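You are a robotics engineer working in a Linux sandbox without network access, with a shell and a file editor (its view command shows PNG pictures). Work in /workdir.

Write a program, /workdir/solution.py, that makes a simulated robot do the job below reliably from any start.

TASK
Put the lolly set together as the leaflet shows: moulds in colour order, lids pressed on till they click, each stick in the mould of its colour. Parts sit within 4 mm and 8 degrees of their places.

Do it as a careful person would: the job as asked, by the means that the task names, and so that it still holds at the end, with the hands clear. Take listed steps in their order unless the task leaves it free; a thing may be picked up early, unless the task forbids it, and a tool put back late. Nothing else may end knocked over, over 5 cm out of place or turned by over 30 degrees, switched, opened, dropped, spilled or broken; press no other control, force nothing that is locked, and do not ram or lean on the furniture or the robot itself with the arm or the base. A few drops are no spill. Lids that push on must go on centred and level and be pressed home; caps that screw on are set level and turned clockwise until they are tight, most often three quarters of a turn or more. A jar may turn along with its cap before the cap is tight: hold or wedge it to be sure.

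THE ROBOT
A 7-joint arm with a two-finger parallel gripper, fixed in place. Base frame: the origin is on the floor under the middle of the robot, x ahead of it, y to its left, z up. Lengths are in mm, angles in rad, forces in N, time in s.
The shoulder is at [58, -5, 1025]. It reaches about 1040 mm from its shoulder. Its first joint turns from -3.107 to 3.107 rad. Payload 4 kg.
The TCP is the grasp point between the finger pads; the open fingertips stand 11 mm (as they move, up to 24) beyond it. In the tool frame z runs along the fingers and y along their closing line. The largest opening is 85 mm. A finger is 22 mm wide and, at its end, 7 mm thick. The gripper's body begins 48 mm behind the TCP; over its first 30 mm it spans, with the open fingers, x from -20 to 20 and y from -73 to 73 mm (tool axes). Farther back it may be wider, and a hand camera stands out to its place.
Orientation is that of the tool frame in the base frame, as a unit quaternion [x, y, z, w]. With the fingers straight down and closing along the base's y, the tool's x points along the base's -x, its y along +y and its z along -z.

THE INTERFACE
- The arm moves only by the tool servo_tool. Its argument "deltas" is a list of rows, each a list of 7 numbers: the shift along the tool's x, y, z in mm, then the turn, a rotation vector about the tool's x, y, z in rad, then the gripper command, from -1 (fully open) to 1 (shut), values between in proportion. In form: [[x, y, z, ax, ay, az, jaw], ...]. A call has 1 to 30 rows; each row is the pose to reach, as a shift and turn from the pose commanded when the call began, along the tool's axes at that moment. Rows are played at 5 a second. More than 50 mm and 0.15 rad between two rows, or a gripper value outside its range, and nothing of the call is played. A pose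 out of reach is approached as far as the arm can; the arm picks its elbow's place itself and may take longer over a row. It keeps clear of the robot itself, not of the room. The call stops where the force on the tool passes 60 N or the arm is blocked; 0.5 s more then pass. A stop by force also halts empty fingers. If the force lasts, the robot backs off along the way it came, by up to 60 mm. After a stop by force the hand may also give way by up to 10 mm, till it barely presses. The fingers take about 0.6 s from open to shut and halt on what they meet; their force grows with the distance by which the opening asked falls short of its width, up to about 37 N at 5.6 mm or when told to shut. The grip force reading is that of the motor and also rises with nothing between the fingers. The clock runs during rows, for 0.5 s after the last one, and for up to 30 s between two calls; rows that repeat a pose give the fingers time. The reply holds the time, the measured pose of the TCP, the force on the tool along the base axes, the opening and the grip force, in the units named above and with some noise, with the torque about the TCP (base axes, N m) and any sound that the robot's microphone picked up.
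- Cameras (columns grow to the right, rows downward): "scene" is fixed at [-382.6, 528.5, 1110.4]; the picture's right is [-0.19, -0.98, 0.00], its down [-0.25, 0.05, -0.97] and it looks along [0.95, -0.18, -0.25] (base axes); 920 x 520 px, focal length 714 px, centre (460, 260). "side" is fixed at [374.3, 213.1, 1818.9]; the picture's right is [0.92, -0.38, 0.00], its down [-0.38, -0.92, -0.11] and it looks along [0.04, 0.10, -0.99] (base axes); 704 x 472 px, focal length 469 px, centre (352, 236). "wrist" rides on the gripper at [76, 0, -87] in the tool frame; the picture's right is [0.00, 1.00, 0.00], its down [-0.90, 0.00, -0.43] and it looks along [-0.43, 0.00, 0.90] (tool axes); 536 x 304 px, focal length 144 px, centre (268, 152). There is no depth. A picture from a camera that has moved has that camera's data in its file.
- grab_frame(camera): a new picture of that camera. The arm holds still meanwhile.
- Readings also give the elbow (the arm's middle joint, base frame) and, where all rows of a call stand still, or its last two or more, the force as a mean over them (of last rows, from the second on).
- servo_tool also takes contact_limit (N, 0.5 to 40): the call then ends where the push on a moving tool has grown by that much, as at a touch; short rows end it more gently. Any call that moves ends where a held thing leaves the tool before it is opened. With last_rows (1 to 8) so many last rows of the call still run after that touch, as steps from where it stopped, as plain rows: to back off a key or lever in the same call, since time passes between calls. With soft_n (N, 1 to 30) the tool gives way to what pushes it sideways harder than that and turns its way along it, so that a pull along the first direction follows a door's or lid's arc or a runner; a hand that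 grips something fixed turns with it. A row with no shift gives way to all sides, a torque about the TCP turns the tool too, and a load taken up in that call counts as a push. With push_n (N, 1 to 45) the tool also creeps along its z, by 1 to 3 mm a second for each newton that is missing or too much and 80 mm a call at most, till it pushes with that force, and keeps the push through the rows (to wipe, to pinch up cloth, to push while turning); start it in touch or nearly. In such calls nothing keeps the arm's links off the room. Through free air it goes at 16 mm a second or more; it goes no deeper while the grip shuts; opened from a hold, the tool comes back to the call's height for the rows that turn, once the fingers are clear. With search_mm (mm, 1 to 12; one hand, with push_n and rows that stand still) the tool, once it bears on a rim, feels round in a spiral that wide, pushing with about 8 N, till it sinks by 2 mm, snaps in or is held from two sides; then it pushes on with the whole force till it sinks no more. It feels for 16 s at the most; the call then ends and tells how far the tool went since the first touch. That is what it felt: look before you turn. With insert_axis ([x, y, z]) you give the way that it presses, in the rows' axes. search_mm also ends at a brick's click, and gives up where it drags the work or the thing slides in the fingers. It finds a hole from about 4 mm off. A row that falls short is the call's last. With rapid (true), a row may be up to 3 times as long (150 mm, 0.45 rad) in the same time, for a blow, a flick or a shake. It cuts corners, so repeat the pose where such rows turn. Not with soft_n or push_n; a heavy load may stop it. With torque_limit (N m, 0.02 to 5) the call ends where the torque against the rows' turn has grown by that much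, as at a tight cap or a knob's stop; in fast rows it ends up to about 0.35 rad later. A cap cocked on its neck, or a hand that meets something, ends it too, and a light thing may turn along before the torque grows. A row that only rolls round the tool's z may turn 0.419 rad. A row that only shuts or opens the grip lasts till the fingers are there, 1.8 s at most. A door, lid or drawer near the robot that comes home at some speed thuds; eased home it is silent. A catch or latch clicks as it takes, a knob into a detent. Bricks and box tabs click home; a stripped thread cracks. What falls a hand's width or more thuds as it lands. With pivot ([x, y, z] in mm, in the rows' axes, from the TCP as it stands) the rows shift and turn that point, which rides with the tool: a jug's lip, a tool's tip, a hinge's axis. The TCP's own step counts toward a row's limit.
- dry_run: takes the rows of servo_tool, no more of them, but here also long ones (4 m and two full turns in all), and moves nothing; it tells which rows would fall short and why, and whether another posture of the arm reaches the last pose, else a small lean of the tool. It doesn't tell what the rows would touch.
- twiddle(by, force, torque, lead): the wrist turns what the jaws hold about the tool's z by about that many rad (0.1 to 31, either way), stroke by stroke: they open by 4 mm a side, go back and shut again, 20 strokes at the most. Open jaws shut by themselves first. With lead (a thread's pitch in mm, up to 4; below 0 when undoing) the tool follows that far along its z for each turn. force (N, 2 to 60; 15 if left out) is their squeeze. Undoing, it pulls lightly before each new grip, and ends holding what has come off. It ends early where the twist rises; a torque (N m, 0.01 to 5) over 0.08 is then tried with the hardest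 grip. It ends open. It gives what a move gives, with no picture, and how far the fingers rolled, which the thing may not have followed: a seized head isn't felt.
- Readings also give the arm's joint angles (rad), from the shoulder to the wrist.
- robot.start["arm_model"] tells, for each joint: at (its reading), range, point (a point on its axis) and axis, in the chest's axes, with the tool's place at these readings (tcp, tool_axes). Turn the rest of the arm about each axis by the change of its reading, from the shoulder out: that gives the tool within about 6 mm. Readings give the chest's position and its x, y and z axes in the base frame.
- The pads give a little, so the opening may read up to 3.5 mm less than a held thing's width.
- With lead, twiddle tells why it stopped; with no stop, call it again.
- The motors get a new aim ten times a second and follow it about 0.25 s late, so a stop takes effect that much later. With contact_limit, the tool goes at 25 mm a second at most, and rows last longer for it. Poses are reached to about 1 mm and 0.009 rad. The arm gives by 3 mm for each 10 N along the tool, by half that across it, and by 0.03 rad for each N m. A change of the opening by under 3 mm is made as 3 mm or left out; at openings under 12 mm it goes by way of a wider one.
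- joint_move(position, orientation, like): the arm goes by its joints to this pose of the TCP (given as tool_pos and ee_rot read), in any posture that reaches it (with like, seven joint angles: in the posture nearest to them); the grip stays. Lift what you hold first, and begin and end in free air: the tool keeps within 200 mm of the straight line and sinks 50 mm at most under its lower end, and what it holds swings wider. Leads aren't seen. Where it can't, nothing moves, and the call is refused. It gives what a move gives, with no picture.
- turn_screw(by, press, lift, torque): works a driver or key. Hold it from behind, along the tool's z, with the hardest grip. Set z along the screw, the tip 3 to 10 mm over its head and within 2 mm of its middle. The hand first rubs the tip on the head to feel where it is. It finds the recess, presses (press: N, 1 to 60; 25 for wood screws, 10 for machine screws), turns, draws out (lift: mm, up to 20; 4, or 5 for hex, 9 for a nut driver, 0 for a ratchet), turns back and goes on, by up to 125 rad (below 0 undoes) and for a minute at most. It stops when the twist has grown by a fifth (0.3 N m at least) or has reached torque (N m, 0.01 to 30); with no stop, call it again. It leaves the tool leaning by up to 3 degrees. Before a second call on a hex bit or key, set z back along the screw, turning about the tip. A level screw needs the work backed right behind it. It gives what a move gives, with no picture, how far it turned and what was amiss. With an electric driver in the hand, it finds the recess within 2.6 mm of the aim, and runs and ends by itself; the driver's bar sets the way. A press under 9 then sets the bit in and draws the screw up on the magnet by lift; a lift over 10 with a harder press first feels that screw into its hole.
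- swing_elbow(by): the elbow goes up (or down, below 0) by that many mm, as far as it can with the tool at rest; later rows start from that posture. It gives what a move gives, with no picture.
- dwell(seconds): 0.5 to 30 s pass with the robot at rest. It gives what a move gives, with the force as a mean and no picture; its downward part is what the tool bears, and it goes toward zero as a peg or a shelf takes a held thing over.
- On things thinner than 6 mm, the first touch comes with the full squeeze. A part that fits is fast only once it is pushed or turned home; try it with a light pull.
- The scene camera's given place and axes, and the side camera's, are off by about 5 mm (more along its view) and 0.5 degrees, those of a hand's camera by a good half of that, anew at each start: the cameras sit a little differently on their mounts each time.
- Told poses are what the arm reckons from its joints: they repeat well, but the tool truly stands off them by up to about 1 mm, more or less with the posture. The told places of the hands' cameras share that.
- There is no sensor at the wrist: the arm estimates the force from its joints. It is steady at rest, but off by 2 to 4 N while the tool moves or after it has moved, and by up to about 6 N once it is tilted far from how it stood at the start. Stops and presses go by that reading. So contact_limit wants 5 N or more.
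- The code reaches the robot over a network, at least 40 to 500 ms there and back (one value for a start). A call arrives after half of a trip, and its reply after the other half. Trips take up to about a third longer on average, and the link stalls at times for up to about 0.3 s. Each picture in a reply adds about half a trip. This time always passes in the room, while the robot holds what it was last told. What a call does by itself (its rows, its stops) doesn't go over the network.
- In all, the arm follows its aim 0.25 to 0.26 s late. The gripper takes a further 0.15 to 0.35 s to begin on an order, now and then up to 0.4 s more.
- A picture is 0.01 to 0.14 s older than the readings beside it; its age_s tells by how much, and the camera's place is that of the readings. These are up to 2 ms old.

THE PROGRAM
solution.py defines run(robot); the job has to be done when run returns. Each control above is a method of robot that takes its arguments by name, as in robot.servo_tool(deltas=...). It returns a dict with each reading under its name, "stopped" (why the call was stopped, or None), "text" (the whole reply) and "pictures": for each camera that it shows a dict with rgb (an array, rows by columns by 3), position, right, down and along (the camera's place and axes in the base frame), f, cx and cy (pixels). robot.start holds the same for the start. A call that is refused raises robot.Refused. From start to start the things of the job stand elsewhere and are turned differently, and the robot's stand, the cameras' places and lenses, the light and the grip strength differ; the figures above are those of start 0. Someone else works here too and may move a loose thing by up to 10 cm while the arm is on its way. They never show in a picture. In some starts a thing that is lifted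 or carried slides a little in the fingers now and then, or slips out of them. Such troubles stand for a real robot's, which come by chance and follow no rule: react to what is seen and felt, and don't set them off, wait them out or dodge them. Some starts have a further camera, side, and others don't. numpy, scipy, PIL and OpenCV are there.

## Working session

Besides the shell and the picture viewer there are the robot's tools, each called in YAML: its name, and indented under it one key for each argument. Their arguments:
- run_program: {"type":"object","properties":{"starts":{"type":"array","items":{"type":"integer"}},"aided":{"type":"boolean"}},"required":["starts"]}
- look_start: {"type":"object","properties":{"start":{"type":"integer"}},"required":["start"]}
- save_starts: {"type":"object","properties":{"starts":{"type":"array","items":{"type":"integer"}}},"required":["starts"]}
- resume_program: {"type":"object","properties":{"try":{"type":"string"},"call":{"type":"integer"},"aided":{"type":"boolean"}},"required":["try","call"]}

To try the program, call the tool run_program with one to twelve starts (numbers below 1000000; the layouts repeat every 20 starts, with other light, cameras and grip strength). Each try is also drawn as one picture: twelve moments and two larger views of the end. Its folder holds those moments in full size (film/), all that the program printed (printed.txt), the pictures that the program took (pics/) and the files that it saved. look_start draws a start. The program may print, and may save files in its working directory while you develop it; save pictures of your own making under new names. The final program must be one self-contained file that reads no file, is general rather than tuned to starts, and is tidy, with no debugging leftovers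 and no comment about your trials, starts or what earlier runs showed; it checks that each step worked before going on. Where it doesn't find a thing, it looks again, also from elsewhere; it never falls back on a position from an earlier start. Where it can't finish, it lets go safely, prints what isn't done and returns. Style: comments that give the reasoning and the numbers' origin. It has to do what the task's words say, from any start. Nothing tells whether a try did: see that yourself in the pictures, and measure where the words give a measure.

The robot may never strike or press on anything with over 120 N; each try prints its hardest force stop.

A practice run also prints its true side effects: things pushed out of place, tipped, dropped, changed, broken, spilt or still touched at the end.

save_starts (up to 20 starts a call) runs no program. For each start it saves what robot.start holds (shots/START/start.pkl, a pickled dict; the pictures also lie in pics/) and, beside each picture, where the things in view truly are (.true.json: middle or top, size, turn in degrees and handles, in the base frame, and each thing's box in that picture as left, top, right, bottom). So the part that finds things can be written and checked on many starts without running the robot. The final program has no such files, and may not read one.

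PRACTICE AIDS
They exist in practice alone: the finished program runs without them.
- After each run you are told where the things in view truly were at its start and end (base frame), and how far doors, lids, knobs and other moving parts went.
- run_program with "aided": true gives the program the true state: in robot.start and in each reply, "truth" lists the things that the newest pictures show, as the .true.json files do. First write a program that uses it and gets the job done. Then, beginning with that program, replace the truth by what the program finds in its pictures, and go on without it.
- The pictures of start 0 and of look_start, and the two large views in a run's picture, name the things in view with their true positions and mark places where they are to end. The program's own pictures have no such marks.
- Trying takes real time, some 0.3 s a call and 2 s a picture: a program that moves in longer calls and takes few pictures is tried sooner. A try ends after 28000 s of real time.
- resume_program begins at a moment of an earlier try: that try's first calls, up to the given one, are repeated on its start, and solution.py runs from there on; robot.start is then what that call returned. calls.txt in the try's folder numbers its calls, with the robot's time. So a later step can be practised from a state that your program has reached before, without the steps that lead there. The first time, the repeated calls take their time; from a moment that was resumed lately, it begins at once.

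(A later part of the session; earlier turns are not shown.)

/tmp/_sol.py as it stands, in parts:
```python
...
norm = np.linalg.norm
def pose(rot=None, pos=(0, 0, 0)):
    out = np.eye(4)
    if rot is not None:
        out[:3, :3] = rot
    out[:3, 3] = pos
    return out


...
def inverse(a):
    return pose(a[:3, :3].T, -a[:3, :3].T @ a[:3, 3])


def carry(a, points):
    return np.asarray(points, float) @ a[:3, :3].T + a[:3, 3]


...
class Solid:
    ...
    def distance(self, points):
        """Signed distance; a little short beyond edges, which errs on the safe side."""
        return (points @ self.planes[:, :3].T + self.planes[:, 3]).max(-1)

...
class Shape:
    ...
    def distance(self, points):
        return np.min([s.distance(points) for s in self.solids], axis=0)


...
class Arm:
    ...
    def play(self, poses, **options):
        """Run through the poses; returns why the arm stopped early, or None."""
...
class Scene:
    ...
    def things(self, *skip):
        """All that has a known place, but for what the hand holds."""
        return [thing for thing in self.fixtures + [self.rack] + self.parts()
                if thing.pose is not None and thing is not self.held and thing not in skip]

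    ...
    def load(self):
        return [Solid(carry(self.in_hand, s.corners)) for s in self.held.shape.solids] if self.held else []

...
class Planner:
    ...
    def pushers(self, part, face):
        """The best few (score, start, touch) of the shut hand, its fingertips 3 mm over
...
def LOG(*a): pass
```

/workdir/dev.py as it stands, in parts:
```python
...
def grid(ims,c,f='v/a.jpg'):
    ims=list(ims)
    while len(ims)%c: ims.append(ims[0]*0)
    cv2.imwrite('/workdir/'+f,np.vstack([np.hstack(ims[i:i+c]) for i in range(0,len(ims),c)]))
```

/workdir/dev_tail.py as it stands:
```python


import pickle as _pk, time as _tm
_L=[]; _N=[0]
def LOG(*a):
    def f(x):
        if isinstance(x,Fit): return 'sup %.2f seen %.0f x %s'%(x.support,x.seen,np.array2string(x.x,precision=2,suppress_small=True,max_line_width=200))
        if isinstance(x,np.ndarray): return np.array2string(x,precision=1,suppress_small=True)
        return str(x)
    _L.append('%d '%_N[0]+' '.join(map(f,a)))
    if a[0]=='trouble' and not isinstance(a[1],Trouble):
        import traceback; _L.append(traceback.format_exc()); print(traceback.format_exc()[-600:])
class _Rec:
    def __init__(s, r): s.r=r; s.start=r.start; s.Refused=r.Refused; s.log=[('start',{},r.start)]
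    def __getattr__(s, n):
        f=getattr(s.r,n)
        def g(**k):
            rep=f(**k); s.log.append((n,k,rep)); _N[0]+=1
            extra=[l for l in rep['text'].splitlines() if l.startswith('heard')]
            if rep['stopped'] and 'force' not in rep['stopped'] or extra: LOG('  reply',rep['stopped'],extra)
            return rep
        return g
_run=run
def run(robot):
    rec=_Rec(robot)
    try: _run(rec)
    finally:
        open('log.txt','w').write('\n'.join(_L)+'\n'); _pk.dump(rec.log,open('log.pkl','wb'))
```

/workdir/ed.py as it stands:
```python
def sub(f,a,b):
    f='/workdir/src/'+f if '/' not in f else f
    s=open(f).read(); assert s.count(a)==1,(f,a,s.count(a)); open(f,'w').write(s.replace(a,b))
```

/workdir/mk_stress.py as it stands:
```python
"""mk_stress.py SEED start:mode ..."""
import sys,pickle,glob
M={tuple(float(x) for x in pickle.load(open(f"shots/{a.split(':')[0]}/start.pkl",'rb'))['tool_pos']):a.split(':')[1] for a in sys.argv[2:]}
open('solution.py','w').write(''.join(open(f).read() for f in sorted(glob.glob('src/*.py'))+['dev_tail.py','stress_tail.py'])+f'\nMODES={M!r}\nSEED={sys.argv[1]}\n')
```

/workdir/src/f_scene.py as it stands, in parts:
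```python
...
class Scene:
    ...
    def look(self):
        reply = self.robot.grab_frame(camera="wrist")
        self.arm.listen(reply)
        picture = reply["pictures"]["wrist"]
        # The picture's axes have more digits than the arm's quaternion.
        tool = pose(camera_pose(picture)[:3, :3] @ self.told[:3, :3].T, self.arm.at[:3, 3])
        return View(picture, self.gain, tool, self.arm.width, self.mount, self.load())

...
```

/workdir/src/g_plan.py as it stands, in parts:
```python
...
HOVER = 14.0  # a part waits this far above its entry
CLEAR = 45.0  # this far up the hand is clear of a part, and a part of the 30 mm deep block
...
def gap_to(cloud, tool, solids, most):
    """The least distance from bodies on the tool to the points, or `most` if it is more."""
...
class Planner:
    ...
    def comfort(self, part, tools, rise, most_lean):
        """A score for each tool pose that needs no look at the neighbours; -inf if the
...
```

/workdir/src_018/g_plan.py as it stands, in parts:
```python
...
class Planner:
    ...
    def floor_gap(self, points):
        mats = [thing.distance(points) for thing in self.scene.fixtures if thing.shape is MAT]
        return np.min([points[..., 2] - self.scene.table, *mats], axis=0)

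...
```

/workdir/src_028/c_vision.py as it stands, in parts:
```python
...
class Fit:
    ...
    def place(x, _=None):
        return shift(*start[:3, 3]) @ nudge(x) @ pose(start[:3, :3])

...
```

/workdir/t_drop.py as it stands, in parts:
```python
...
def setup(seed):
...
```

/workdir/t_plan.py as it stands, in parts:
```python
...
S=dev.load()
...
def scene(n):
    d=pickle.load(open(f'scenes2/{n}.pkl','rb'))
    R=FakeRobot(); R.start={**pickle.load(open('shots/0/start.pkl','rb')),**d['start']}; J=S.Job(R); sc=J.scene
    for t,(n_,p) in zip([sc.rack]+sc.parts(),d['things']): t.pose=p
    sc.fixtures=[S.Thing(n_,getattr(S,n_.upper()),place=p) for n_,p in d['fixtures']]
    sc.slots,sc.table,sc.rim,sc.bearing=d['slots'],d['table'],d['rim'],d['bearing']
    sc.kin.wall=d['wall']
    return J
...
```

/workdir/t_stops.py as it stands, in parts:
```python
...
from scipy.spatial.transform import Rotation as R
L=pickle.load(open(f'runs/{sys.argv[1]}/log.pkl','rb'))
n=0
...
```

```bash
cd /workdir; sed -n 60,91p src/a_geom.py; sed -n 1,59p src/b_shapes.py; cat src/c_vision.py
```

```text
def wrap(angle):
    return (angle + np.pi) % (2 * np.pi) - np.pi


def yaw_of(a):
    return np.arctan2(a[1, 0], a[0, 0])


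def tilt_of(a):
    return np.arccos(np.clip(a[2, 2], -1, 1))


def flat_pose(x, y, z, yaw):
    return shift(x, y, z) @ turn(0, 0, yaw)


HALF_TURN = turn(0, 0, np.pi)
UPTURN = turn(0, np.pi, 0)


def hand_pose(pos, heading, lean=(0, 0, 0)):
    """Fingers down with the camera looking toward `heading`, then leaned (base axes)."""
    return shift(*pos) @ turn(*lean) @ turn(0, 0, heading) @ UPTURN


def heading_and_lean(tool):
    """The reverse of hand_pose."""
    axis = np.cross(-UP, tool[:3, 2])
    lean = axis / max(norm(axis), 1e-9) * np.arctan2(norm(axis), -tool[2, 2])
    return yaw_of(turn(*-lean) @ tool @ UPTURN), lean


# ----------------------------------------------------------------------------
# Shapes. Sizes are measured from close pictures of the set and of the hand.
# A part's origin is its middle, x is its thin way, y its wide way, z up.
# ----------------------------------------------------------------------------

def box(x, y, z):
    """Corners of the box with these three (low, high) ranges."""
    return np.array([(a, b, c) for a in x for b in y for c in z], float)


def both(half):
    return (-half, half)


def ring(half_x, half_y, radius, z):
    """A level rectangle with rounded corners."""
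    points = []
    for k, (sx, sy) in enumerate(((1, 1), (-1, 1), (-1, -1), (1, -1))):
        for angle in np.pi / 2 * (k + np.array([0, 0.5, 1] if radius else [0])):
            points.append((sx * (half_x - radius) + radius * np.cos(angle),
                           sy * (half_y - radius) + radius * np.sin(angle), z))
    return np.array(points)


class Solid:
    """A convex body: its corners, face planes, and edges with both faces' normals."""

    def __init__(self, *corners):
        self.corners = np.vstack(corners)
        hull = ConvexHull(self.corners)
        self.planes = np.unique(hull.equations.round(4), axis=0)
        self.middle = self.corners.mean(0)
        self.radius = norm(self.corners - self.middle, axis=1).max()
        self.low, self.high = self.corners.min(0), self.corners.max(0)
        self.triangles = self.corners[hull.simplices]
        self.edges = []
        for face, neighbours in enumerate(hull.neighbors):
            for opposite, other in enumerate(neighbours):
                one, two = hull.equations[face, :3], hull.equations[other, :3]
                if other > face and one @ two < 0.999:
                    self.edges.append((*np.delete(self.triangles[face], opposite, 0), one, two))

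    def distance(self, points):
        """Signed distance; a little short beyond edges, which errs on the safe side."""
        return (points @ self.planes[:, :3].T + self.planes[:, 3]).max(-1)

    def hides(self, eye, points):
        """Whether the sight line from the eye to each point runs through the body."""
        gap = self.planes[:, :3] @ eye + self.planes[:, 3] + 0.15  # its own edges stay in sight
        rate = (points - eye) @ self.planes[:, :3].T
        meet = -gap / np.where(abs(rate) < 1e-9, 1e-9, rate)
        enter = np.where(rate < 0, meet, 0).max(1)
        return enter < np.minimum(np.where(rate >= 0, meet, 1).min(1), 1)

    def skin(self, spacing):
        """Points spread over the surface, corners and edges first."""
        points = [self.corners]


# ----------------------------------------------------------------------------
# Pictures of the hand camera, and matching shapes to them
# ----------------------------------------------------------------------------

# Left to right in the leaflet, with the rack's dark badge at the front.
COLOURS = ("red", "orange", "yellow", "green", "blue")
# Hue range (degrees) and least saturation.
HUES = {"red": (-20, 15, 0.42), "orange": (15, 38, 0.36), "yellow": (41, 68, 0.36),
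        "green": (80, 150, 0.28), "blue": (200, 235, 0.36)}
GREY, WOOD, HAND = 5, 6, 7


def white_balance(rgb):
    """Gains that make the many near-grey things of the room grey."""
    pixels, gain = rgb[::2, ::2].reshape(-1, 3).astype(float), np.ones(3)
    pixels = pixels[(pixels.max(1) > 80) & (pixels.max(1) < 245)]
    for limit in (0.25, 0.15, 0.1, 0.07):
        now = pixels * gain
        mean = pixels[np.ptp(now, axis=1) < limit * now.max(1)].mean(0)
        gain = mean.mean() / mean
    return gain


def camera_pose(picture):
    return pose(np.array([picture[axis] for axis in ("right", "down", "along")]).T, picture["position"])


class View:
    """One picture, each pixel labelled. `mount` is the camera's pose on the tool,
    and `load` are the bodies of what the hand holds."""

    def __init__(self, picture, gain, tool, width, mount, load):
        self.tool = tool
        self.focal, self.centre = picture["f"], np.array([picture["cx"], picture["cy"]]) - 0.5
        rgb = (picture["rgb"] * gain).astype(np.float32)
        self.size = np.array(rgb.shape[1::-1])
        self.whiteness = np.log(rgb.min(2) + 10)
        smooth = cv2.GaussianBlur(rgb, (0, 0), 0.6)
        # Brightness, red against green, yellow against blue.
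        self.tones = smooth @ np.array([[0.58, 0.71, 0.41], [0.58, -0.71, 0.41], [0.58, 0, -0.82]], np.float32)
        hue, saturation, value = cv2.split(cv2.cvtColor(smooth / 255, cv2.COLOR_RGB2HSV))
        hue = (hue + 30) % 360 - 30
        self.label = np.full(hue.shape, GREY, np.uint8)
        self.label[(hue > 15) & (hue < 50) & (saturation > 0.17)] = WOOD
        for index, colour in enumerate(COLOURS):
            low, high, least = HUES[colour]
            if colour == "orange":  # the nearer its hue is to the wood's 34, the more it must exceed the wood's 0.43
                least = np.maximum(least, 0.55 + 0.02 * (hue - 34))
            self.label[(hue >= low) & (hue < high) & (saturation > least) & (value * saturation > 0.06)] = index
        self.fingers = hand_solids(round(width * 2) / 2)[:7]  # the rest is behind the camera
        self.hand = self.fingers + load
        self.set_mount(mount)

    def set_mount(self, mount):
        self.eye = self.tool @ mount
        self.back = inverse(self.eye)
        covered = cv2.dilate(self.cover(carry(self.tool, solid.corners) for solid in self.hand), np.ones((5, 5)))
        self.framed = np.pad(np.where(covered, np.uint8(HAND), self.label), 1, constant_values=HAND)

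    def cover(self, corner_sets):
        """A mask of the pixels that these convex bodies take up."""
        mask = np.zeros(self.label.shape, np.uint8)
        for corners in corner_sets:
            cv2.fillConvexPoly(mask, cv2.convexHull(np.round(self.pixels(corners)).astype(np.int32)), 1)
        return mask

    def project(self, local):
        return local[..., :2] / np.maximum(local[..., 2:], 5.0) * self.focal + self.centre

    def pixels(self, points):
        return self.project(carry(self.back, points))

    def labels(self, points):
        """The label at each point's pixel; HAND where the hand or the frame hides it."""
        uv = np.clip(np.round(self.pixels(points)), -1, self.size).astype(np.int32) + 1
        return self.framed[uv[..., 1], uv[..., 0]]

    def shade(self, points, others, share):
        """The middling whiteness at the points, or nan if less than that share is in sight."""
        seen = (self.labels(points) != HAND) & ~hidden(self.eye[:3, 3], points, others)
        return np.median(sample(self.whiteness, self.pixels(points[None, seen]))) if seen.mean() > share else np.nan

    def on_plane(self, uv, height):
        """Where the pixels' sight lines meet a level plane."""
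        rays = np.c_[(np.asarray(uv) - self.centre) / self.focal, np.ones(len(uv))] @ self.eye[:3, :3].T
        return self.eye[:3, 3] + rays * ((height - self.eye[2, 3]) / np.minimum(rays[:, 2:], -1e-3))


def sample(image, uv, how=cv2.INTER_LINEAR):
    return cv2.remap(image, uv.astype(np.float32), None, how, borderMode=cv2.BORDER_REPLICATE)


def hidden(eye, points, bodies):
    """Which points are behind any of the (pose, solids) bodies."""
    result = np.zeros(len(points), bool)
    if not len(points):
        return result
    middle = points.mean(0)
    spread, ray = norm(points - middle, axis=1).max(), middle - eye
    for place, solids in bodies:
        back = inverse(place)
        for solid in solids:
            centre = carry(place, solid.middle) - eye
            nearest = ray * np.clip(centre @ ray / (ray @ ray), 0, 1)
            if norm(centre - nearest) < solid.radius + spread:
                result |= solid.hides(carry(back, eye), carry(back, points))
    return result


def find_edges(shape, label, view, place, others, reach):
    """For each edge point in sight, the likeliest edge across it within `reach` pixels.
    Returns the points, their image normals, the edges' pixels, strengths and weights."""
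    eye = view.eye[:3, 3]
    sight = carry(inverse(place), eye) - shape.points
    sight /= norm(sight, axis=1)[:, None]
    one, two = (sight * shape.face1).sum(1), (sight * shape.face2).sum(1)
    outline = one * two < 0
    index = np.flatnonzero(outline | (shape.crease & (np.minimum(one, two) > 0.15)))
    local = view.back @ place
    uv = view.project(carry(local, shape.points[index]))
    keep = ((uv > 3) & (uv < view.size - 4)).all(1) & (carry(local, shape.points[index])[:, 2] > 25)
    keep &= ~hidden(eye, carry(place, shape.points[index]),
                    [(place, shape.solids), (view.tool, view.hand), *others])
    index, uv = index[keep], uv[keep]
    if len(index) < 3:
        return None
    along = view.project(carry(local, shape.points[index] + shape.along[index])) - uv
    scale = np.maximum(norm(along, axis=1), 1e-6)
    along /= scale[:, None]
    normal = along[:, ::-1] * [1, -1]
    normal *= np.where(((uv - view.project(carry(local, shape.inside[index]))) * normal).sum(1) < 0, -1, 1)[:, None]

    steps = np.arange(-np.ceil(reach) - 2, np.ceil(reach) + 2.1, 0.5)
    line = uv[:, None] + normal[:, None] * steps[:, None]
    profile = sum(sample(view.tones, line + along[:, None] * side) for side in (-1, 0, 1)) / 3
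    slope = profile[:, 2:] - profile[:, :-2]
    coloured, mark = label < GREY, shape.mark[index, None]
    # Shadows and highlights hug a coloured thing's outline, so go mostly by colour there.
    strength = norm(slope * [0.4 if coloured else 1, 1.5, 1.5], axis=2)
    strength = np.where(mark, np.maximum(slope[..., 0], 0), strength)
    own = (sample(view.label, line, cv2.INTER_NEAREST) == label).astype(float)
    inner = (own[:, :-6] + own[:, 1:-5]) / 2
    outer = (own[:, 6:] + own[:, 5:-1]) / 2
    gate = 0.2 + 0.8 * inner * (np.where(mark, 1, 1 - outer) if coloured else 1)
    left, middle, right = strength[:, 1:-3], strength[:, 2:-2], strength[:, 3:-1]
    steps = steps[3:-3]
    merit = np.where((middle >= left) & (middle > right), np.sqrt(middle) * gate, 0) * np.exp(-(steps / reach) ** 2)
    best = np.arange(len(index)), merit.argmax(1)
    bend = np.minimum(left[best] - 2 * middle[best] + right[best], -1e-6)
    offset = steps[best[1]] + 0.25 * np.clip((left[best] - right[best]) / bend, -1, 1)
    # Grain gives slopes up to about 4 grey levels a pixel; 14 is a plain edge.
    firm = np.clip((middle[best] - 4) / 10, 0, 1) * gate[best] * (merit[best] > 0)
    return shape.points[index], normal, uv + normal * offset[:, None], firm, np.minimum(scale, 1.0)


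class Fit:
    """Moves a shape until its edges lie on those of the pictures.

    `place(x, view)` gives the shape's pose for the numbers x, which start at 0 and
    are expected within `spread`. `support` is the share of edges that were met.
    """

    def __init__(self, shape, label, views, place, spread, others=(), reaches=(4, 3, 2, 1.5, 1.2)):
        spread = np.array(spread, float)
        self.x, self.support, self.seen, self.sigma = np.zeros(len(spread)), 0.0, 0.0, spread
        for reach in reaches:
            found = [(v, find_edges(shape, label, v, place(self.x, v), others, reach)) for v in views]
            found = [(v, edges) for v, edges in found if edges]
            if not found:
                return
            firm, weight = (np.concatenate([edges[k] for _, edges in found]) for k in (3, 4))

            def misses(x):
                return np.concatenate([
                    ((v.project(carry(v.back @ place(x, v), points)) - target) * normal).sum(1)
                    for v, (points, normal, target, _, _) in found])

            miss = misses(self.x)
            slopes = np.array([(misses(self.x + step) - miss) * 100 for step in np.diag(spread / 100)]).T
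            move = np.zeros(len(spread))
            for width in (reach, reach / 2, reach / 3):
                # Neighbouring points err together, so each counts as good to 0.7 pixel only.
                trust = firm * weight / (1 + ((miss + slopes @ move) / width) ** 2) ** 2 / 0.7 ** 2
                normal_matrix = slopes.T @ (slopes * trust[:, None]) + np.eye(len(spread))
                move = -np.linalg.solve(normal_matrix, slopes.T @ (trust * miss) + self.x / spread)
            self.x = self.x + move * spread
            self.miss = miss + slopes @ move
            self.seen = weight.sum()
            self.support = (firm * weight * np.exp(-(self.miss / 0.8) ** 2)).sum() / self.seen
            self.sigma = np.sqrt(np.diag(np.linalg.inv(normal_matrix))) * spread


def fit_pose(shape, label, views, start, spread, others=(), reaches=(4, 3, 2, 1.5, 1.2)):
    """Fit a thing at rest. `spread` is (sideways, height, tilt, yaw), in the base's axes."""
    def place(x, _=None):
        return shift(*start[:3, 3]) @ nudge(x) @ pose(start[:3, :3])

    side, height, tilt, yaw = spread
    fit = Fit(shape, label, views, place, (side, side, height, tilt, tilt, yaw), others, reaches)
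    fit.pose = place(fit.x)
    return fit
```

```bash
cd /workdir; cat > head.txt <<'E'
"""Puts the lolly set together: moulds from red to blue, then lids, then sticks.

All seeing is done with the hand camera. A first look round finds the table and
the rack, and the rack's known shape then tells how the camera sits on the hand.
Every part is found anew just before it is taken, measured between the fingers,
and lowered by touch into a place that is measured from close by. A lid counts
only once its click is heard. Whenever a step goes wrong (a part has slipped, or
has been moved), the arm looks round again and plans on from what it sees.

Lengths are in mm, angles in rad, forces in N.
"""
E
cat > mk_final.py <<'E'
import glob,re,ast,collections
src=open('head.txt').read()+''.join(open(f).read() for f in sorted(glob.glob('src/*.py')))
src=''.join(l for l in src.splitlines(True) if not l.strip().startswith('LOG('))
assert 'LOG' not in src
tree=ast.parse(src); open('final.py','w').write(src)
for i,l in enumerate(src.splitlines(),1):
    if len(l)>120 or l!=l.rstrip(): print(i,len(l),l.strip())
used=collections.Counter(); made={}
for n in ast.walk(tree):
    if isinstance(n,ast.Name): (used.update([n.id]) if isinstance(n.ctx,ast.Load) else made.setdefault(n.id,n.lineno))
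    elif isinstance(n,ast.Attribute): (used.update([n.attr]) if isinstance(n.ctx,ast.Load) else made.setdefault(n.attr,n.lineno))
    elif isinstance(n,(ast.FunctionDef,ast.ClassDef)): made.setdefault(n.name,n.lineno)
    elif isinstance(n,ast.alias): made.setdefault(n.asname or n.name,0)
print('unused',{k:v for k,v in made.items() if not used[k] and not k.startswith('_')})
for f in ast.walk(tree):
    if isinstance(f,ast.FunctionDef):
        ld={n.id for n in ast.walk(f) if isinstance(n,ast.Name) and isinstance(n.ctx,ast.Load)}
        st={n.id for n in ast.walk(f) if isinstance(n,ast.Name) and isinstance(n.ctx,ast.Store)}|{a.arg for a in f.args.args}
        if st-ld-{'_','self'}: print('  in',f.name,st-ld-{'_','self'})
print(len(src.splitlines()),'lines')
E
python mk_final.py; cat plan.txt | tail -4; cat drop3.txt
```

```text
772 121 screens = [np.maximum(corners, [-np.inf, -np.inf, z]) for corners in self.screens if corners[:, 2].max() > z + 5]
1481 125 spans = [np.linspace(low, high, 2 * int((high - low) / 2 + 0.7) + 1)[1::2] for low, high in zip(body.low, body.high)]
1616 121 puts = np.array([target.worth + self.comfort(places[0][0], target.pose @ holds, max(target.entry + HOVER, CLEAR),
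1799 124 return np.array([self.scene.floor_gap(carry(place, points)).min() for points in (part.shape.skin, [(0, 0, 0)])])
1875 125 return sum((4 - gap_to(cloud, step, solids, 4.0)) ** 2 for step in steps) + len(steps) + 8 * (way is not ways[0])
1885 123 if (self.scene.floor_gap(carry(here, corners)).min() >= need and gap_to(cloud, here, hand + load, 16.0) >= need
unused {'run': 2350, 'sigma': 425}
2357 lines
12:......... [S1x0>0 to 0 t0 s5.8 g8]...... left 0 worst 0s
13:......... [S1x16>16 to 2 t0 s5.2 g8] [S3x9>9 to 0 t0 s5.5 g8] [Ly27>45 to None t0 s-0.6 g3] Ly24>24(s3.8 g8 a188)..... left 0 worst 2s
14:........ Ly4>24(s4.2 g8 a224) [S4x4>4 to 2 t0 s5.7 g8] [S3x9>9 to 1 t0 s5.3 g8] [S0x0>0 to 3 t0 s4.3 g8]...... left 0 worst 2s
15:............... left 0 worst 0scat: drop3.txt: No such file or directory
```

```bash
cd /workdir; cat > t_q.py <<'E'
from ed import sub
sub('e_find.py','''        screens = [np.maximum(corners, [-np.inf, -np.inf, z]) for corners in self.screens if corners[:, 2].max() > z + 5]
''','''        screens = [np.maximum(corners, [-np.inf, -np.inf, z])
                   for corners in self.screens if corners[:, 2].max() > z + 5]
''')
sub('g_plan.py','''        spans = [np.linspace(low, high, 2 * int((high - low) / 2 + 0.7) + 1)[1::2] for low, high in zip(body.low, body.high)]
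''','''        spans = [np.linspace(low, high, 2 * int((high - low) / 2 + 0.7) + 1)[1::2]
                 for low, high in zip(body.low, body.high)]
''')
sub('g_plan.py','''        puts = np.array([target.worth + self.comfort(places[0][0], target.pose @ holds, max(target.entry + HOVER, CLEAR),
                                                     1.5 if target.index is None else kind.lean) for target in targets])
        scores = picks[:, None] + puts + firmness
''','''        puts = np.array([self.comfort(places[0][0], target.pose @ holds, max(target.entry + HOVER, CLEAR),
                                      1.5 if target.index is None else kind.lean) + target.worth for target in targets])
        scores = picks[:, None] + puts + firmness
''')
sub('g_plan.py','''            return np.array([self.scene.floor_gap(carry(place, points)).min() for points in (part.shape.skin, [(0, 0, 0)])])
''','''            return np.array([scene.floor_gap(carry(place, part.shape.skin)).min(), scene.floor_gap(place[:3, 3])])
''')
sub('g_plan.py','''            return sum((4 - gap_to(cloud, step, solids, 4.0)) ** 2 for step in steps) + len(steps) + 8 * (way is not ways[0])
''','''            grazing = sum((4 - gap_to(cloud, step, solids, 4.0)) ** 2 for step in steps)
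            return grazing + len(steps) + 8 * (way is not ways[0])
''')
sub('g_plan.py','''            if (self.scene.floor_gap(carry(here, corners)).min() >= need and gap_to(cloud, here, hand + load, 16.0) >= need
''','''            if (self.scene.floor_gap(carry(here, corners)).min() >= need
                    and gap_to(cloud, here, hand + load, 16.0) >= need
''')
sub('c_vision.py','''        self.x, self.support, self.seen, self.sigma = np.zeros(len(spread)), 0.0, 0.0, spread
''','''        self.x, self.support, self.seen = np.zeros(len(spread)), 0.0, 0.0
''')
sub('c_vision.py','''            self.miss = miss + slopes @ move
            self.seen = weight.sum()
            self.support = (firm * weight * np.exp(-(self.miss / 0.8) ** 2)).sum() / self.seen
            self.sigma = np.sqrt(np.diag(np.linalg.inv(normal_matrix))) * spread
''','''            self.seen = weight.sum()
            self.support = (firm * weight * np.exp(-((miss + slopes @ move) / 0.8) ** 2)).sum() / self.seen
''')
E
python t_q.py; grep -n "\.miss\b" src/*.py; python mk_final.py; ps aux | grep "t_plan\|t_drop" | head; tail -4 plan.txt
```

```text
unused {'run': 2352}
2359 lines
agent    12541  0.0  0.0   7696  3252 ?        S    02:43   0:00 timeout 3000 python t_plan.py
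agent    12741  0.0  0.0   4320  2660 ?        S    02:50   0:00 grep t_plan\|t_drop
14:........ Ly4>24(s4.2 g8 a224) [S4x4>4 to 2 t0 s5.7 g8] [S3x9>9 to 1 t0 s5.3 g8] [S0x0>0 to 3 t0 s4.3 g8]...... left 0 worst 2s
15:............... left 0 worst 0s
16:.. [M2y3>2 to None t88 s3.0 g8] [M2y43>45 to None t0 s3.8 g8]............. left 0 worst 44s
17:.. [M2y19>18 to None t88 s2.6 g8] [M2y43>45 to None t0 s3.8 g8]....... Ly35>24(s3.9 g8 a188)..... left 0 worst 46s
```

```bash
cd /workdir; sleep 420; tail -2 plan.txt; cat drop3.txt; ls shots | tr '\n' ' '
```

```text
18:......... Lx11>9(s3.9 g8 a232)..... left 0 worst 0s
19:.. [M2y3>2 to None t88 s3.0 g8] [M2y36>52 to None t0 s3.7 g8]..... Ly9>9(s4.1 g5 a212). [S1x16>16 to 2 t0 s5.0 g8] [S3x9>9 to 0 t0 s5.2 g8] Ly24>24(s4.2 g8 a188)..... left 0 worst 45s
5 L5 red stick t90 r574 rack 28: [S0y0>0 to None t90 s-0.4 g5] S0y38>52(s2.6 g8 a100).... left 0 worst 6s
8 L8 orange stick t90 r662 leaflet 8:.. [S1y0>0 to None t90 s1.1 g8] S1y45>45(s2.7 g8 a92).. left 0 worst 6s
28 L8 orange stick t90 r743 block 19: [S3x9>9 to 2 t0 s5.4 g8] Ly24>24(s3.0 g5 a188).. [S1y16>16 to None t90 s0.3 g8] S1y45>45(s2.7 g8 a92).. left 0 worst 5s
53 L13 green stick t90 r611 rack 5:... <the green stick can't be taken> left 1 worst 0s
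0 1 10 100001 1029 11 11111 1130 12 120 1231 123402 13 1332 14 1433 15 1534 16 1635 17 1736 18 1837 19 1938 2 221 22212 234503 3 322 33313 345604 4 423 44414 456705 5 524 55515 567806 6 625 6545 66616 678907 7 726 77717 789008 8 827 8747 88818 890109 9 901210 928 99919 
```

```bash
cd /workdir; cat > t_q.py <<'E'
import numpy as np
from t_drop import setup,S,play
J,p,s=setup(53); sc,P=J.scene,J.planner
print(play(J,40))
loc=S.inverse(sc.rack.pose)@p.pose; print(loc.round(2), 'shoulder in rack',S.carry(S.inverse(sc.rack.pose),sc.kin.shoulder))
for t in sc.things(p): 
    if t.distance(p.pose[:3,3])<120: print(t.name,S.carry(S.inverse(sc.rack.pose),t.pose[:3,3]))
for face in (side*axis for axis in p.pose[:3,:3].T if abs(axis[2])<.5 for side in(1,-1)):
    face=face*[1,1,0]/S.norm(face[:2]); h=P.pushers(p,face); print(face@sc.rack.pose[:3,:3],[round(x[0],1) for x in h])
E
timeout 500 python t_q.py
```

```text
... <the green stick can't be taken> left 1 worst 0s
[[ -0.     0.18  -0.98  -9.68]
 [ -0.    -0.98  -0.18 -57.56]
 [ -1.     0.     0.   -27.4 ]
 [  0.     0.     0.     1.  ]] shoulder in rack [-619.97  -33.57  251.75]
rack [ 0. -0.  0.]
red mould [-104.    0.   23.]
orange mould [-52.  -0.  23.]
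yellow mould [ 0. -0. 23.]
green mould [52.  0. 23.]
blue mould [104.   0.  23.]
red stick [-104.    0.   66.]
orange stick [-52.  -0.  66.]
yellow stick [ 0. -0. 66.]
blue stick [104.   0.  66.]
lid [ 0.  -0.  67.3]
lid [-104.     0.    67.3]
lid [52.   0.  67.3]
lid [-52.   -0.   67.3]
lid [104.    0.   67.3]
[ 0.18 -0.98  0.  ] []
[-0.18  0.98  0.  ] [np.float64(3.8), np.float64(3.8), np.float64(3.8), np.float64(3.8), np.float64(3.8), np.float64(3.7), np.float64(3.7), np.float64(3.7)]
[-0.98 -0.18  0.  ] []
[0.98 0.18 0.  ] [np.float64(3.3), np.float64(3.2), np.float64(3.2), np.float64(3.1), np.float64(3.1), np.float64(3.1), np.float64(3.1), np.float64(3.0)]
```

```bash
cd /workdir; python mk_stress.py 7 221:drop 423:drop 726:drop 827:drop 1130:drop 6545:drop; tail -3 solution.py
```

```text
MODES={(451.3, 87.6, 1075.3): 'drop', (513.7, -100.0, 1004.8): 'drop', (347.7, 300.4, 1086.7): 'drop', (78.2, 442.4, 1039.6): 'drop', (472.8, 103.7, 1067.1): 'drop', (80.4, 367.1, 1090.7): 'drop'}
SEED=7
```

run_program:
  starts: [221,423,726,827,1130,6545]
  aided: true

```text
start 221: the program ran to its end; ended at 1490 s after 635 calls; force stops 0; side effects: none; picture: runs/029_start221/film.png
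truly, at the start (base frame, mm): lolly rack middle [498.0, 232.0, 773.0], turned -149.0 degrees; red lolly mould middle [210.0, 449.0, 793.0], turned 22.0 degrees; red lolly stick middle [714.0, 117.0, 800.0], turned -45.0 degrees; orange lolly mould middle [421.0, 511.0, 793.0], turned 128.0 degrees; orange lolly stick middle [814.0, 17.0, 800.0], turned -45.0 degrees; yellow lolly mould middle [300.0, 329.0, 793.0], turned -103.0 degrees; yellow lolly stick middle [681.0, 150.0, 800.0], turned -45.0 degrees; green lolly mould middle [301.0, 580.0, 793.0], turned -8.0 degrees; green lolly stick middle [782.0, 49.0, 800.0], turned -45.0 degrees; blue lolly mould middle [337.0, 510.0, 793.0], turned 133.0 degrees; blue lolly stick middle [748.0, 84.0, 800.0], turned -45.0 degrees; drip lid middle [735.0, 172.0, 755.0], turned -14.0 degrees; drip lid middle [771.0, -3.0, 755.0], turned -125.0 degrees; drip lid middle [668.0, 78.0, 755.0], turned 99.0 degrees; drip lid middle [681.0, -132.0, 753.0], turned 91.0 degrees; drip lid middle [630.0, -79.0, 754.0], turned -151.0 degrees
truly, at the end (base frame, mm): lolly rack middle [498.0, 232.0, 773.0], turned -149.0 degrees; red lolly mould middle [588.0, 285.0, 796.0], turned -149.0 degrees; red lolly stick middle [588.0, 285.0, 839.0], turned -149.0 degrees; orange lolly mould middle [542.0, 258.0, 796.0], turned 31.0 degrees; orange lolly stick middle [542.0, 258.0, 839.0], turned -149.0 degrees; yellow lolly mould middle [498.0, 232.0, 796.0], turned -149.0 degrees; yellow lolly stick middle [498.0, 232.0, 839.0], turned -149.0 degrees; green lolly mould middle [453.0, 205.0, 796.0], turned 31.0 degrees; green lolly stick middle [453.0, 205.0, 839.0], turned -149.0 degrees; blue lolly mould middle [408.0, 178.0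, 796.0], turned 30.0 degrees; blue lolly stick middle [749.0, 83.0, 800.0], turned -45.0 degrees; drip lid middle [453.0, 205.0, 839.0], turned -150.0 degrees; drip lid middle [542.0, 258.0, 839.0], turned -150.0 degrees; drip lid middle [498.0, 232.0, 839.0], turned 31.0 degrees; drip lid middle [645.0, 40.0, 762.0], turned -21.0 degrees; drip lid middle [588.0, 285.0, 839.0], turned -149.0 degrees
MODE drop
STRESS drop red mould [521. 358. 863.]
Looking again: drop.
The red mould has slipped out of the fingers.
STRESS drop lid [642.  32. 833.]
Looking again: drop.
The lid has slipped out of the fingers.
STRESS drop lid [646.  39. 802.]
Looking again: drop.
The lid has slipped out of the fingers.
Looking again: the lid can't be found.
Looking again: the lid can't be found.
Looking again: the lid can't be found.
Not done: blue stick, lid.

start 423: the program ran to its end; ended at 1121 s after 577 calls; force stops 0; side effects: none; picture: runs/029_start423/film.png
truly, at the start (base frame, mm): lolly rack middle [435.0, 313.0, 773.0], turned 45.0 degrees; red lolly mould middle [150.0, 658.0, 785.0], turned 135.0 degrees; red lolly stick middle [647.0, 202.0, 800.0], turned -51.0 degrees; orange lolly mould middle [94.0, 534.0, 793.0], turned 118.0 degrees; orange lolly stick middle [735.0, 92.0, 800.0], turned -51.0 degrees; yellow lolly mould middle [227.0, 377.0, 793.0], turned -125.0 degrees; yellow lolly stick middle [618.0, 239.0, 800.0], turned -51.0 degrees; green lolly mould middle [267.0, 626.0, 793.0], turned -99.0 degrees; green lolly stick middle [707.0, 127.0, 800.0], turned -51.0 degrees; blue lolly mould middle [139.0, 467.0, 793.0], turned 170.0 degrees; blue lolly stick middle [677.0, 165.0, 800.0], turned -51.0 degrees; drip lid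 middle [484.0, 132.0, 755.0], turned 36.0 degrees; drip lid middle [636.0, 151.0, 755.0], turned -140.0 degrees; drip lid middle [579.0, 126.0, 755.0], turned -125.0 degrees; drip lid middle [562.0, 9.0, 755.0], turned 56.0 degrees; drip lid middle [703.0, 46.0, 755.0], turned 50.0 degrees
truly, at the end (base frame, mm): lolly rack middle [435.0, 313.0, 773.0], turned 45.0 degrees; red lolly mould middle [362.0, 239.0, 796.0], turned 46.0 degrees; red lolly stick middle [362.0, 239.0, 839.0], turned -134.0 degrees; orange lolly mould middle [398.0, 275.0, 796.0], turned 45.0 degrees; orange lolly stick middle [398.0, 276.0, 839.0], turned -133.0 degrees; yellow lolly mould middle [435.0, 312.0, 796.0], turned -135.0 degrees; yellow lolly stick middle [435.0, 312.0, 839.0], turned -135.0 degrees; green lolly mould middle [472.0, 350.0, 796.0], turned -134.0 degrees; green lolly stick middle [472.0, 350.0, 839.0], turned -134.0 degrees; blue lolly mould middle [508.0, 388.0, 796.0], turned 46.0 degrees; blue lolly stick middle [633.0, 361.0, 746.0], turned 76.0 degrees; drip lid middle [508.0, 388.0, 839.0], turned 46.0 degrees; drip lid middle [472.0, 350.0, 839.0], turned -135.0 degrees; drip lid middle [398.0, 275.0, 839.0], turned 46.0 degrees; drip lid middle [362.0, 239.0, 839.0], turned 46.0 degrees; drip lid middle [435.0, 312.0, 839.0], turned 45.0 degrees
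MODE drop
STRESS drop red mould [188. 581. 874.]
Looking again: drop.
The red mould has slipped out of the fingers.
Looking again: the arm stopped: stopped in row 8: the held thing left the tool; the commanded pose is now the measured one.
The blue mould has slipped out of the fingers.
STRESS drop lid [501. 246. 835.]
Looking again: drop.
The lid has slipped out of the fingers.
STRESS drop lid [590. 348. 839.]
Looking again: drop.
The lid has slipped out of the fingers.
STRESS drop blue stick [642. 292. 890.]
Looking again: drop.
The blue stick has slipped out of the fingers.
Looking again: the blue stick can't be taken.
Looking again: the blue stick can't be taken.
Looking again: the blue stick can't be taken.
Not done: blue stick.

start 726: the program ran to its end; ended at 1838 s after 749 calls; force stops 0; side effects: none; picture: runs/029_start726/film.png
truly, at the start (base frame, mm): lolly rack middle [517.0, 348.0, 773.0], turned 78.0 degrees; red lolly mould middle [253.0, 421.0, 793.0], turned 41.0 degrees; red lolly stick middle [714.0, 188.0, 800.0], turned -45.0 degrees; orange lolly mould middle [374.0, 555.0, 793.0], turned -95.0 degrees; orange lolly stick middle [814.0, 88.0, 800.0], turned -45.0 degrees; yellow lolly mould middle [457.0, 455.0, 756.0], turned -19.0 degrees; yellow lolly stick middle [681.0, 221.0, 800.0], turned -45.0 degrees; green lolly mould middle [130.0, 580.0, 785.0], turned 104.0 degrees; green lolly stick middle [782.0, 120.0, 800.0], turned -45.0 degrees; blue lolly mould middle [188.0, 486.0, 793.0], turned 147.0 degrees; blue lolly stick middle [748.0, 155.0, 800.0], turned -45.0 degrees; drip lid middle [693.0, 285.0, 753.0], turned 130.0 degrees; drip lid middle [637.0, 109.0, 755.0], turned -45.0 degrees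; drip lid middle [663.0, 44.0, 755.0], turned -70.0 degrees; drip lid middle [581.0, 63.0, 755.0], turned 9.0 degrees; drip lid middle [701.0, -45.0, 755.0], turned 71.0 degrees
truly, at the end (base frame, mm): lolly rack middle [517.0, 348.0, 773.0], turned 78.0 degrees; red lolly mould middle [497.0, 245.0, 796.0], turned 78.0 degrees; red lolly stick middle [498.0, 246.0, 839.0], turned -103.0 degrees; orange lolly mould middle [506.0, 296.0, 796.0], turned -102.0 degrees; orange lolly stick middle [507.0, 297.0, 839.0], turned -102.0 degrees; yellow lolly mould middle [517.0, 349.0, 796.0], turned -102.0 degrees; yellow lolly stick middle [517.0, 350.0, 839.0], turned -102.0 degrees; green lolly mould middle [527.0, 400.0, 796.0], turned 80.0 degrees; green lolly stick middle [781.0, 121.0, 800.0], turned -45.0 degrees; blue lolly mould middle [538.0, 449.0, 796.0], turned 78.0 degrees; blue lolly stick middle [537.0, 450.0, 839.0], turned -102.0 degrees; drip lid middle [527.0, 400.0, 840.0], turned 80.0 degrees; drip lid middle [506.0, 298.0, 839.0], turned 78.0 degrees; drip lid middle [538.0, 449.0, 839.0], turned 79.0 degrees; drip lid middle [497.0, 245.0, 839.0], turned 78.0 degrees; drip lid middle [517.0, 349.0, 839.0], turned 78.0 degrees
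MODE drop
STRESS drop orange mould [524. 479. 932.]
Looking again: drop.
The orange mould has slipped out of the fingers.
STRESS drop lid [561. 259. 902.]
Looking again: drop.
The lid has slipped out of the fingers.
STRESS drop lid [528. 400. 898.]
Looking again: drop.
The lid has slipped out of the fingers.
Looking again: the green mould can't be found.
Looking again: the green mould is not where it was.
Looking again: the green mould can't be found.
Looking again: the green mould can't be found.
Looking again: the lid does not sit as it should.
Looking again: the lid does not sit as it should.
STRESS drop yellow stick [518. 348. 977.]
Looking again: drop.
The yellow stick has slipped out of the fingers.
Not done: green mould, green stick, lid.

start 827: the program ran to its end; ended at 1608 s after 773 calls; force stops 0; side effects: none; picture: runs/029_start827/film.png
truly, at the start (base frame, mm): lolly rack middle [419.0, 389.0, 773.0], turned 6.0 degrees; red lolly mould middle [243.0, 665.0, 793.0], turned -117.0 degrees; red lolly stick middle [616.0, 228.0, 800.0], turned -42.0 degrees; orange lolly mould middle [128.0, 500.0, 793.0], turned 61.0 degrees; orange lolly stick middle [721.0, 133.0, 800.0], turned -42.0 degrees; yellow lolly mould middle [412.0, 531.0, 751.0], turned -38.0 degrees; yellow lolly stick middle [581.0, 259.0, 800.0], turned -42.0 degrees; green lolly mould middle [316.0, 595.0, 793.0], turned 37.0 degrees; green lolly stick middle [687.0, 164.0, 800.0], turned -42.0 degrees; blue lolly mould middle [221.0, 601.0, 793.0], turned -164.0 degrees; blue lolly stick middle [651.0, 196.0, 800.0], turned -42.0 degrees; drip lid middle [525.0, 213.0, 755.0], turned 54.0 degrees; drip lid middle [648.0, 82.0, 755.0], turned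 -99.0 degrees; drip lid middle [510.0, 83.0, 755.0], turned 4.0 degrees; drip lid middle [565.0, 12.0, 755.0], turned -86.0 degrees; drip lid middle [638.0, -1.0, 755.0], turned 126.0 degrees
truly, at the end (base frame, mm): lolly rack middle [419.0, 389.0, 773.0], turned 6.0 degrees; red lolly mould middle [316.0, 378.0, 796.0], turned -174.0 degrees; red lolly stick middle [316.0, 378.0, 839.0], turned 6.0 degrees; orange lolly mould middle [367.0, 384.0, 796.0], turned 6.0 degrees; orange lolly stick middle [520.0, 135.0, 758.0], turned 92.0 degrees; yellow lolly mould middle [418.0, 389.0, 796.0], turned -173.0 degrees; yellow lolly stick middle [419.0, 390.0, 839.0], turned 8.0 degrees; green lolly mould middle [470.0, 395.0, 796.0], turned 6.0 degrees; green lolly stick middle [470.0, 395.0, 839.0], turned 7.0 degrees; blue lolly mould middle [523.0, 400.0, 796.0], turned -174.0 degrees; blue lolly stick middle [523.0, 401.0, 839.0], turned 6.0 degrees; drip lid middle [523.0, 400.0, 839.0], turned 6.0 degrees; drip lid middle [418.0, 389.0, 839.0], turned 7.0 degrees; drip lid middle [316.0, 378.0, 839.0], turned 6.0 degrees; drip lid middle [470.0, 395.0, 839.0], turned -173.0 degrees; drip lid middle [367.0, 384.0, 839.0], turned -174.0 degrees
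MODE drop
STRESS drop red mould [337. 646. 875.]
Looking again: drop.
The red mould has slipped out of the fingers.
STRESS drop lid [496. 191. 818.]
Looking again: drop.
The lid has slipped out of the fingers.
STRESS drop lid [570. 373. 901.]
Looking again: drop.
The lid has slipped out of the fingers.
STRESS drop orange stick [685. 159. 993.]
Looking again: drop.
The orange stick has slipped out of the fingers.
Looking again: the orange stick does not sit as it should.
Looking again: the orange stick can't be taken.
Looking again: the orange stick can't be taken.
Looking again: the orange stick can't be taken.
Not done: orange stick.

start 1130: the program ran to its end; ended at 1273 s after 639 calls; force stops 0; side effects: none; picture: runs/029_start1130/film.png
truly, at the start (base frame, mm): lolly rack middle [470.0, 305.0, 773.0], turned -150.0 degrees; red lolly mould middle [216.0, 614.0, 793.0], turned -43.0 degrees; red lolly stick middle [644.0, 188.0, 800.0], turned -45.0 degrees; orange lolly mould middle [173.0, 431.0, 793.0], turned -43.0 degrees; orange lolly stick middle [743.0, 88.0, 800.0], turned -45.0 degrees; yellow lolly mould middle [413.0, 461.0, 751.0], turned 130.0 degrees; yellow lolly stick middle [610.0, 221.0, 800.0], turned -45.0 degrees; green lolly mould middle [301.0, 576.0, 793.0], turned -44.0 degrees; green lolly stick middle [711.0, 120.0, 800.0], turned -45.0 degrees; blue lolly mould middle [118.0, 545.0, 793.0], turned 164.0 degrees; blue lolly stick middle [677.0, 155.0, 800.0], turned -45.0 degrees; drip lid middle [518.0, 129.0, 755.0], turned -7.0 degrees; drip lid middle [614.0, 129.0, 755.0], turned -144.0 degrees; drip lid middle [570.0, 11.0, 755.0], turned -22.0 degrees; drip lid middle [616.0, -45.0,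 755.0], turned -103.0 degrees; drip lid middle [773.0, 114.0, 755.0], turned -135.0 degrees
truly, at the end (base frame, mm): lolly rack middle [470.0, 305.0, 773.0], turned -150.0 degrees; red lolly mould middle [560.0, 358.0, 796.0], turned -150.0 degrees; red lolly stick middle [560.0, 358.0, 839.0], turned 31.0 degrees; orange lolly mould middle [514.0, 330.0, 796.0], turned -150.0 degrees; orange lolly stick middle [514.0, 331.0, 839.0], turned 30.0 degrees; yellow lolly mould middle [469.0, 305.0, 796.0], turned -150.0 degrees; yellow lolly stick middle [469.0, 306.0, 839.0], turned 31.0 degrees; green lolly mould middle [425.0, 280.0, 796.0], turned -150.0 degrees; green lolly stick middle [425.0, 280.0, 839.0], turned 31.0 degrees; blue lolly mould middle [378.0, 254.0, 796.0], turned 30.0 degrees; blue lolly stick middle [379.0, 254.0, 839.0], turned 30.0 degrees; drip lid middle [560.0, 358.0, 839.0], turned 30.0 degrees; drip lid middle [469.0, 305.0, 839.0], turned -150.0 degrees; drip lid middle [425.0, 280.0, 839.0], turned 30.0 degrees; drip lid middle [514.0, 330.0, 839.0], turned -150.0 degrees; drip lid middle [378.0, 254.0, 839.0], turned -150.0 degrees
MODE drop
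STRESS drop orange mould [456. 390. 936.]
Looking again: drop.
The orange mould has slipped out of the fingers.
Looking again: the yellow mould is not where it was.
STRESS drop lid [531. 236. 869.]
Looking again: drop.
The lid has slipped out of the fingers.
STRESS drop orange stick [580. 356. 987.]
Looking again: drop.
The orange stick has slipped out of the fingers.
STRESS drop orange stick [586. 125. 911.]
Looking again: drop.
The orange stick has slipped out of the fingers.
The lolly set is put together.

start 6545: the program ran to its end; ended at 1653 s after 822 calls; force stops 0; side effects: none; picture: runs/029_start6545/film.png
truly, at the start (base frame, mm): lolly rack middle [430.0, 418.0, 773.0], turned 92.0 degrees; red lolly mould middle [316.0, 666.0, 793.0], turned 39.0 degrees; red lolly stick middle [654.0, 271.0, 800.0], turned -47.0 degrees; orange lolly mould middle [202.0, 706.0, 793.0], turned -148.0 degrees; orange lolly stick middle [750.0, 168.0, 800.0], turned -47.0 degrees; yellow lolly mould middle [238.0, 481.0, 793.0], turned 48.0 degrees; yellow lolly stick middle [622.0, 305.0, 800.0], turned -47.0 degrees; green lolly mould middle [96.0, 578.0, 793.0], turned 119.0 degrees; green lolly stick middle [719.0, 201.0, 800.0], turned -47.0 degrees; blue lolly mould middle [55.0, 622.0, 793.0], turned 154.0 degrees; blue lolly stick middle [686.0, 237.0, 800.0], turned -47.0 degrees; drip lid middle [577.0, 279.0, 755.0], turned -93.0 degrees; drip lid middle [574.0, 195.0, 755.0], turned -47.0 degrees; drip lid middle [523.0, 135.0, 755.0], turned -109.0 degrees; drip lid middle [617.0, 11.0, 752.0], turned -32.0 degrees; drip lid middle [617.0, 139.0, 755.0], turned 38.0 degrees
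truly, at the end (base frame, mm): lolly rack middle [430.0, 418.0, 773.0], turned 92.0 degrees; red lolly mould middle [434.0, 313.0, 796.0], turned -88.0 degrees; red lolly stick middle [434.0, 313.0, 839.0], turned -88.0 degrees; orange lolly mould middle [431.0, 365.0, 796.0], turned -88.0 degrees; orange lolly stick middle [431.0, 365.0, 839.0], turned -88.0 degrees; yellow lolly mould middle [431.0, 417.0, 796.0], turned 92.0 degrees; yellow lolly stick middle [430.0, 417.0, 839.0], turned -88.0 degrees; green lolly mould middle [429.0, 469.0, 796.0], turned 92.0 degrees; green lolly stick middle [429.0, 469.0, 839.0], turned -88.0 degrees; blue lolly mould middle [427.0, 521.0, 796.0], turned 92.0 degrees; blue lolly stick middle [427.0, 521.0, 839.0], turned -89.0 degrees; drip lid middle [427.0, 521.0, 839.0], turned -89.0 degrees; drip lid middle [431.0, 365.0, 839.0], turned -88.0 degrees; drip lid middle [434.0, 313.0, 839.0], turned 92.0 degrees; drip lid middle [431.0, 417.0, 839.0], turned 92.0 degrees; drip lid middle [429.0, 469.0, 839.0], turned -88.0 degrees
MODE drop
STRESS drop red mould [460. 521. 935.]
Looking again: drop.
The red mould has slipped out of the fingers.
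Looking again: the arm stopped: stopped in row 10: the held thing left the tool; the commanded pose is now the measured one.
The red mould has slipped out of the fingers.
Looking again: the arm stopped on its way: stopped in row 10: the held thing left the tool; the commanded pose is now the measured one.
The green mould has slipped out of the fingers.
Looking again: the arm stopped on its way: stopped in row 16: the held thing left the tool; the commanded pose is now the measured one.
The green mould has slipped out of the fingers.
Looking again: the arm stopped on its way: stopped in row 4: the held thing left the tool; the commanded pose is now the measured one.
The lid has slipped out of the fingers.
Looking again: the arm stopped on its way: stopped in row 4: the held thing left the tool; the commanded pose is now the measured one.
The lid has slipped out of the fingers.
STRESS drop lid [624. 181. 817.]
Looking again: drop.
The lid has slipped out of the fingers.
STRESS drop orange stick [633. 349. 892.]
Looking again: drop.
The orange stick has slipped out of the fingers.
Looking again: the arm stopped on its way: stopped in row 11: the held thing left the tool; the commanded pose is now the measured one.
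The orange stick has slipped out of the fingers.
The lolly set is put together.
```

```bash
cd /workdir; ls runs | grep 029; grep -n "trouble\|STRESS" runs/029_start221/log.txt runs/029_start423/log.txt runs/029_start726/log.txt runs/029_start827/log.txt | cut -c9-110; cat > t_crop.py <<'E'
"""t_crop.py run a b x y z [n]: crops round a point from the nearest wrist pictures of calls a..b"""
import sys,pickle,numpy as np,cv2,dev
L=pickle.load(open(f'runs/{sys.argv[1]}/log.pkl','rb')); a,b=map(int,sys.argv[2:4]); P=np.array(list(map(float,sys.argv[4:7]))); n=int(sys.argv[7]) if len(sys.argv)>7 else 4
c=[]
for i in range(a,min(b+1,len(L))):
    if L[i][0]=='grab_frame':
        p=L[i][2]['pictures']['wrist']; d=P-p['position']; z=d@p['along']; u=p['cx']+p['f']*(d@p['right'])/z; v=p['cy']+p['f']*(d@p['down'])/z
        if z>0 and 0<u<536 and 0<v<220: c.append((np.linalg.norm(d),i,int(u),int(v)))
ims=[]
for _,i,u,v in sorted(c)[:n]:
    im=cv2.resize(np.pad(L[i][2]['pictures']['wrist']['rgb'][:,:,::-1],((80,80),(80,80),(0,0)))[v+30:v+130,u+20:u+140],(384,320),interpolation=cv2.INTER_CUBIC); cv2.putText(im,str(i),(5,20),0,.7,(0,0,255),2); ims.append(im)
dev.grid(ims,4)
for i in range(min(b,len(L)-1),a,-1):
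    t=[(t['name'],t['centre'],t['tilt'],t['yaw']) for t in L[i][2].get('truth') or [] if np.linalg.norm(P-t['centre'])<75]
    if t: print(i,t); break
E
```

```text
027_start1029
028_start1029
029_start1130
029_start221
029_start423
029_start6545
029_start726
029_start827
_start221/log.txt:45:48 STRESS drop
_start221/log.txt:46:50 trouble drop
_start221/log.txt:231:252 STRESS drop
_start221/log.txt:232:254 trouble drop
_start221/log.txt:416:403 STRESS drop
_start221/log.txt:417:405 trouble drop
_start221/log.txt:659:435 trouble the lid can't be found
_start221/log.txt:894:466 trouble the lid can't be found
_start221/log.txt:1141:498 trouble the lid can't be found
_start423/log.txt:47:46 STRESS drop
_start423/log.txt:48:48 trouble drop
_start423/log.txt:127:154 trouble the arm stopped: stopped in row 8: the held thing left the tool; the
_start423/log.txt:158:189 STRESS drop
_start423/log.txt:159:191 trouble drop
_start423/log.txt:331:344 STRESS drop
_start423/log.txt:332:346 trouble drop
_start423/log.txt:463:477 STRESS drop
_start423/log.txt:464:479 trouble drop
_start423/log.txt:498:510 trouble the blue stick can't be taken
_start423/log.txt:511:531 trouble the blue stick can't be taken
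_start423/log.txt:524:552 trouble the blue stick can't be taken
_start726/log.txt:75:74 STRESS drop
_start726/log.txt:76:76 trouble drop
_start726/log.txt:281:285 STRESS drop
_start726/log.txt:282:287 trouble drop
_start726/log.txt:372:351 STRESS drop
_start726/log.txt:373:353 trouble drop
_start726/log.txt:612:384 trouble the green mould can't be found
_start726/log.txt:837:420 trouble the green mould is not where it was
_start726/log.txt:988:451 trouble the green mould can't be found
_start726/log.txt:1010:472 trouble the green mould can't be found
_start726/log.txt:1049:510 trouble the lid does not sit as it should
_start726/log.txt:1368:598 trouble the lid does not sit as it should
_start726/log.txt:1535:685 STRESS drop
_start726/log.txt:1536:687 trouble drop
_start827/log.txt:68:55 STRESS drop
_start827/log.txt:69:57 trouble drop
_start827/log.txt:249:253 STRESS drop
_start827/log.txt:250:255 trouble drop
_start827/log.txt:344:322 STRESS drop
_start827/log.txt:345:324 trouble drop
_start827/log.txt:605:594 STRESS drop
_start827/log.txt:607:596 trouble drop
_start827/log.txt:658:643 trouble the orange stick does not sit as it should
_start827/log.txt:712:705 trouble the orange stick can't be taken
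_start827/log.txt:725:726 trouble the orange stick can't be taken
_start827/log.txt:739:748 trouble the orange stick can't be taken
```

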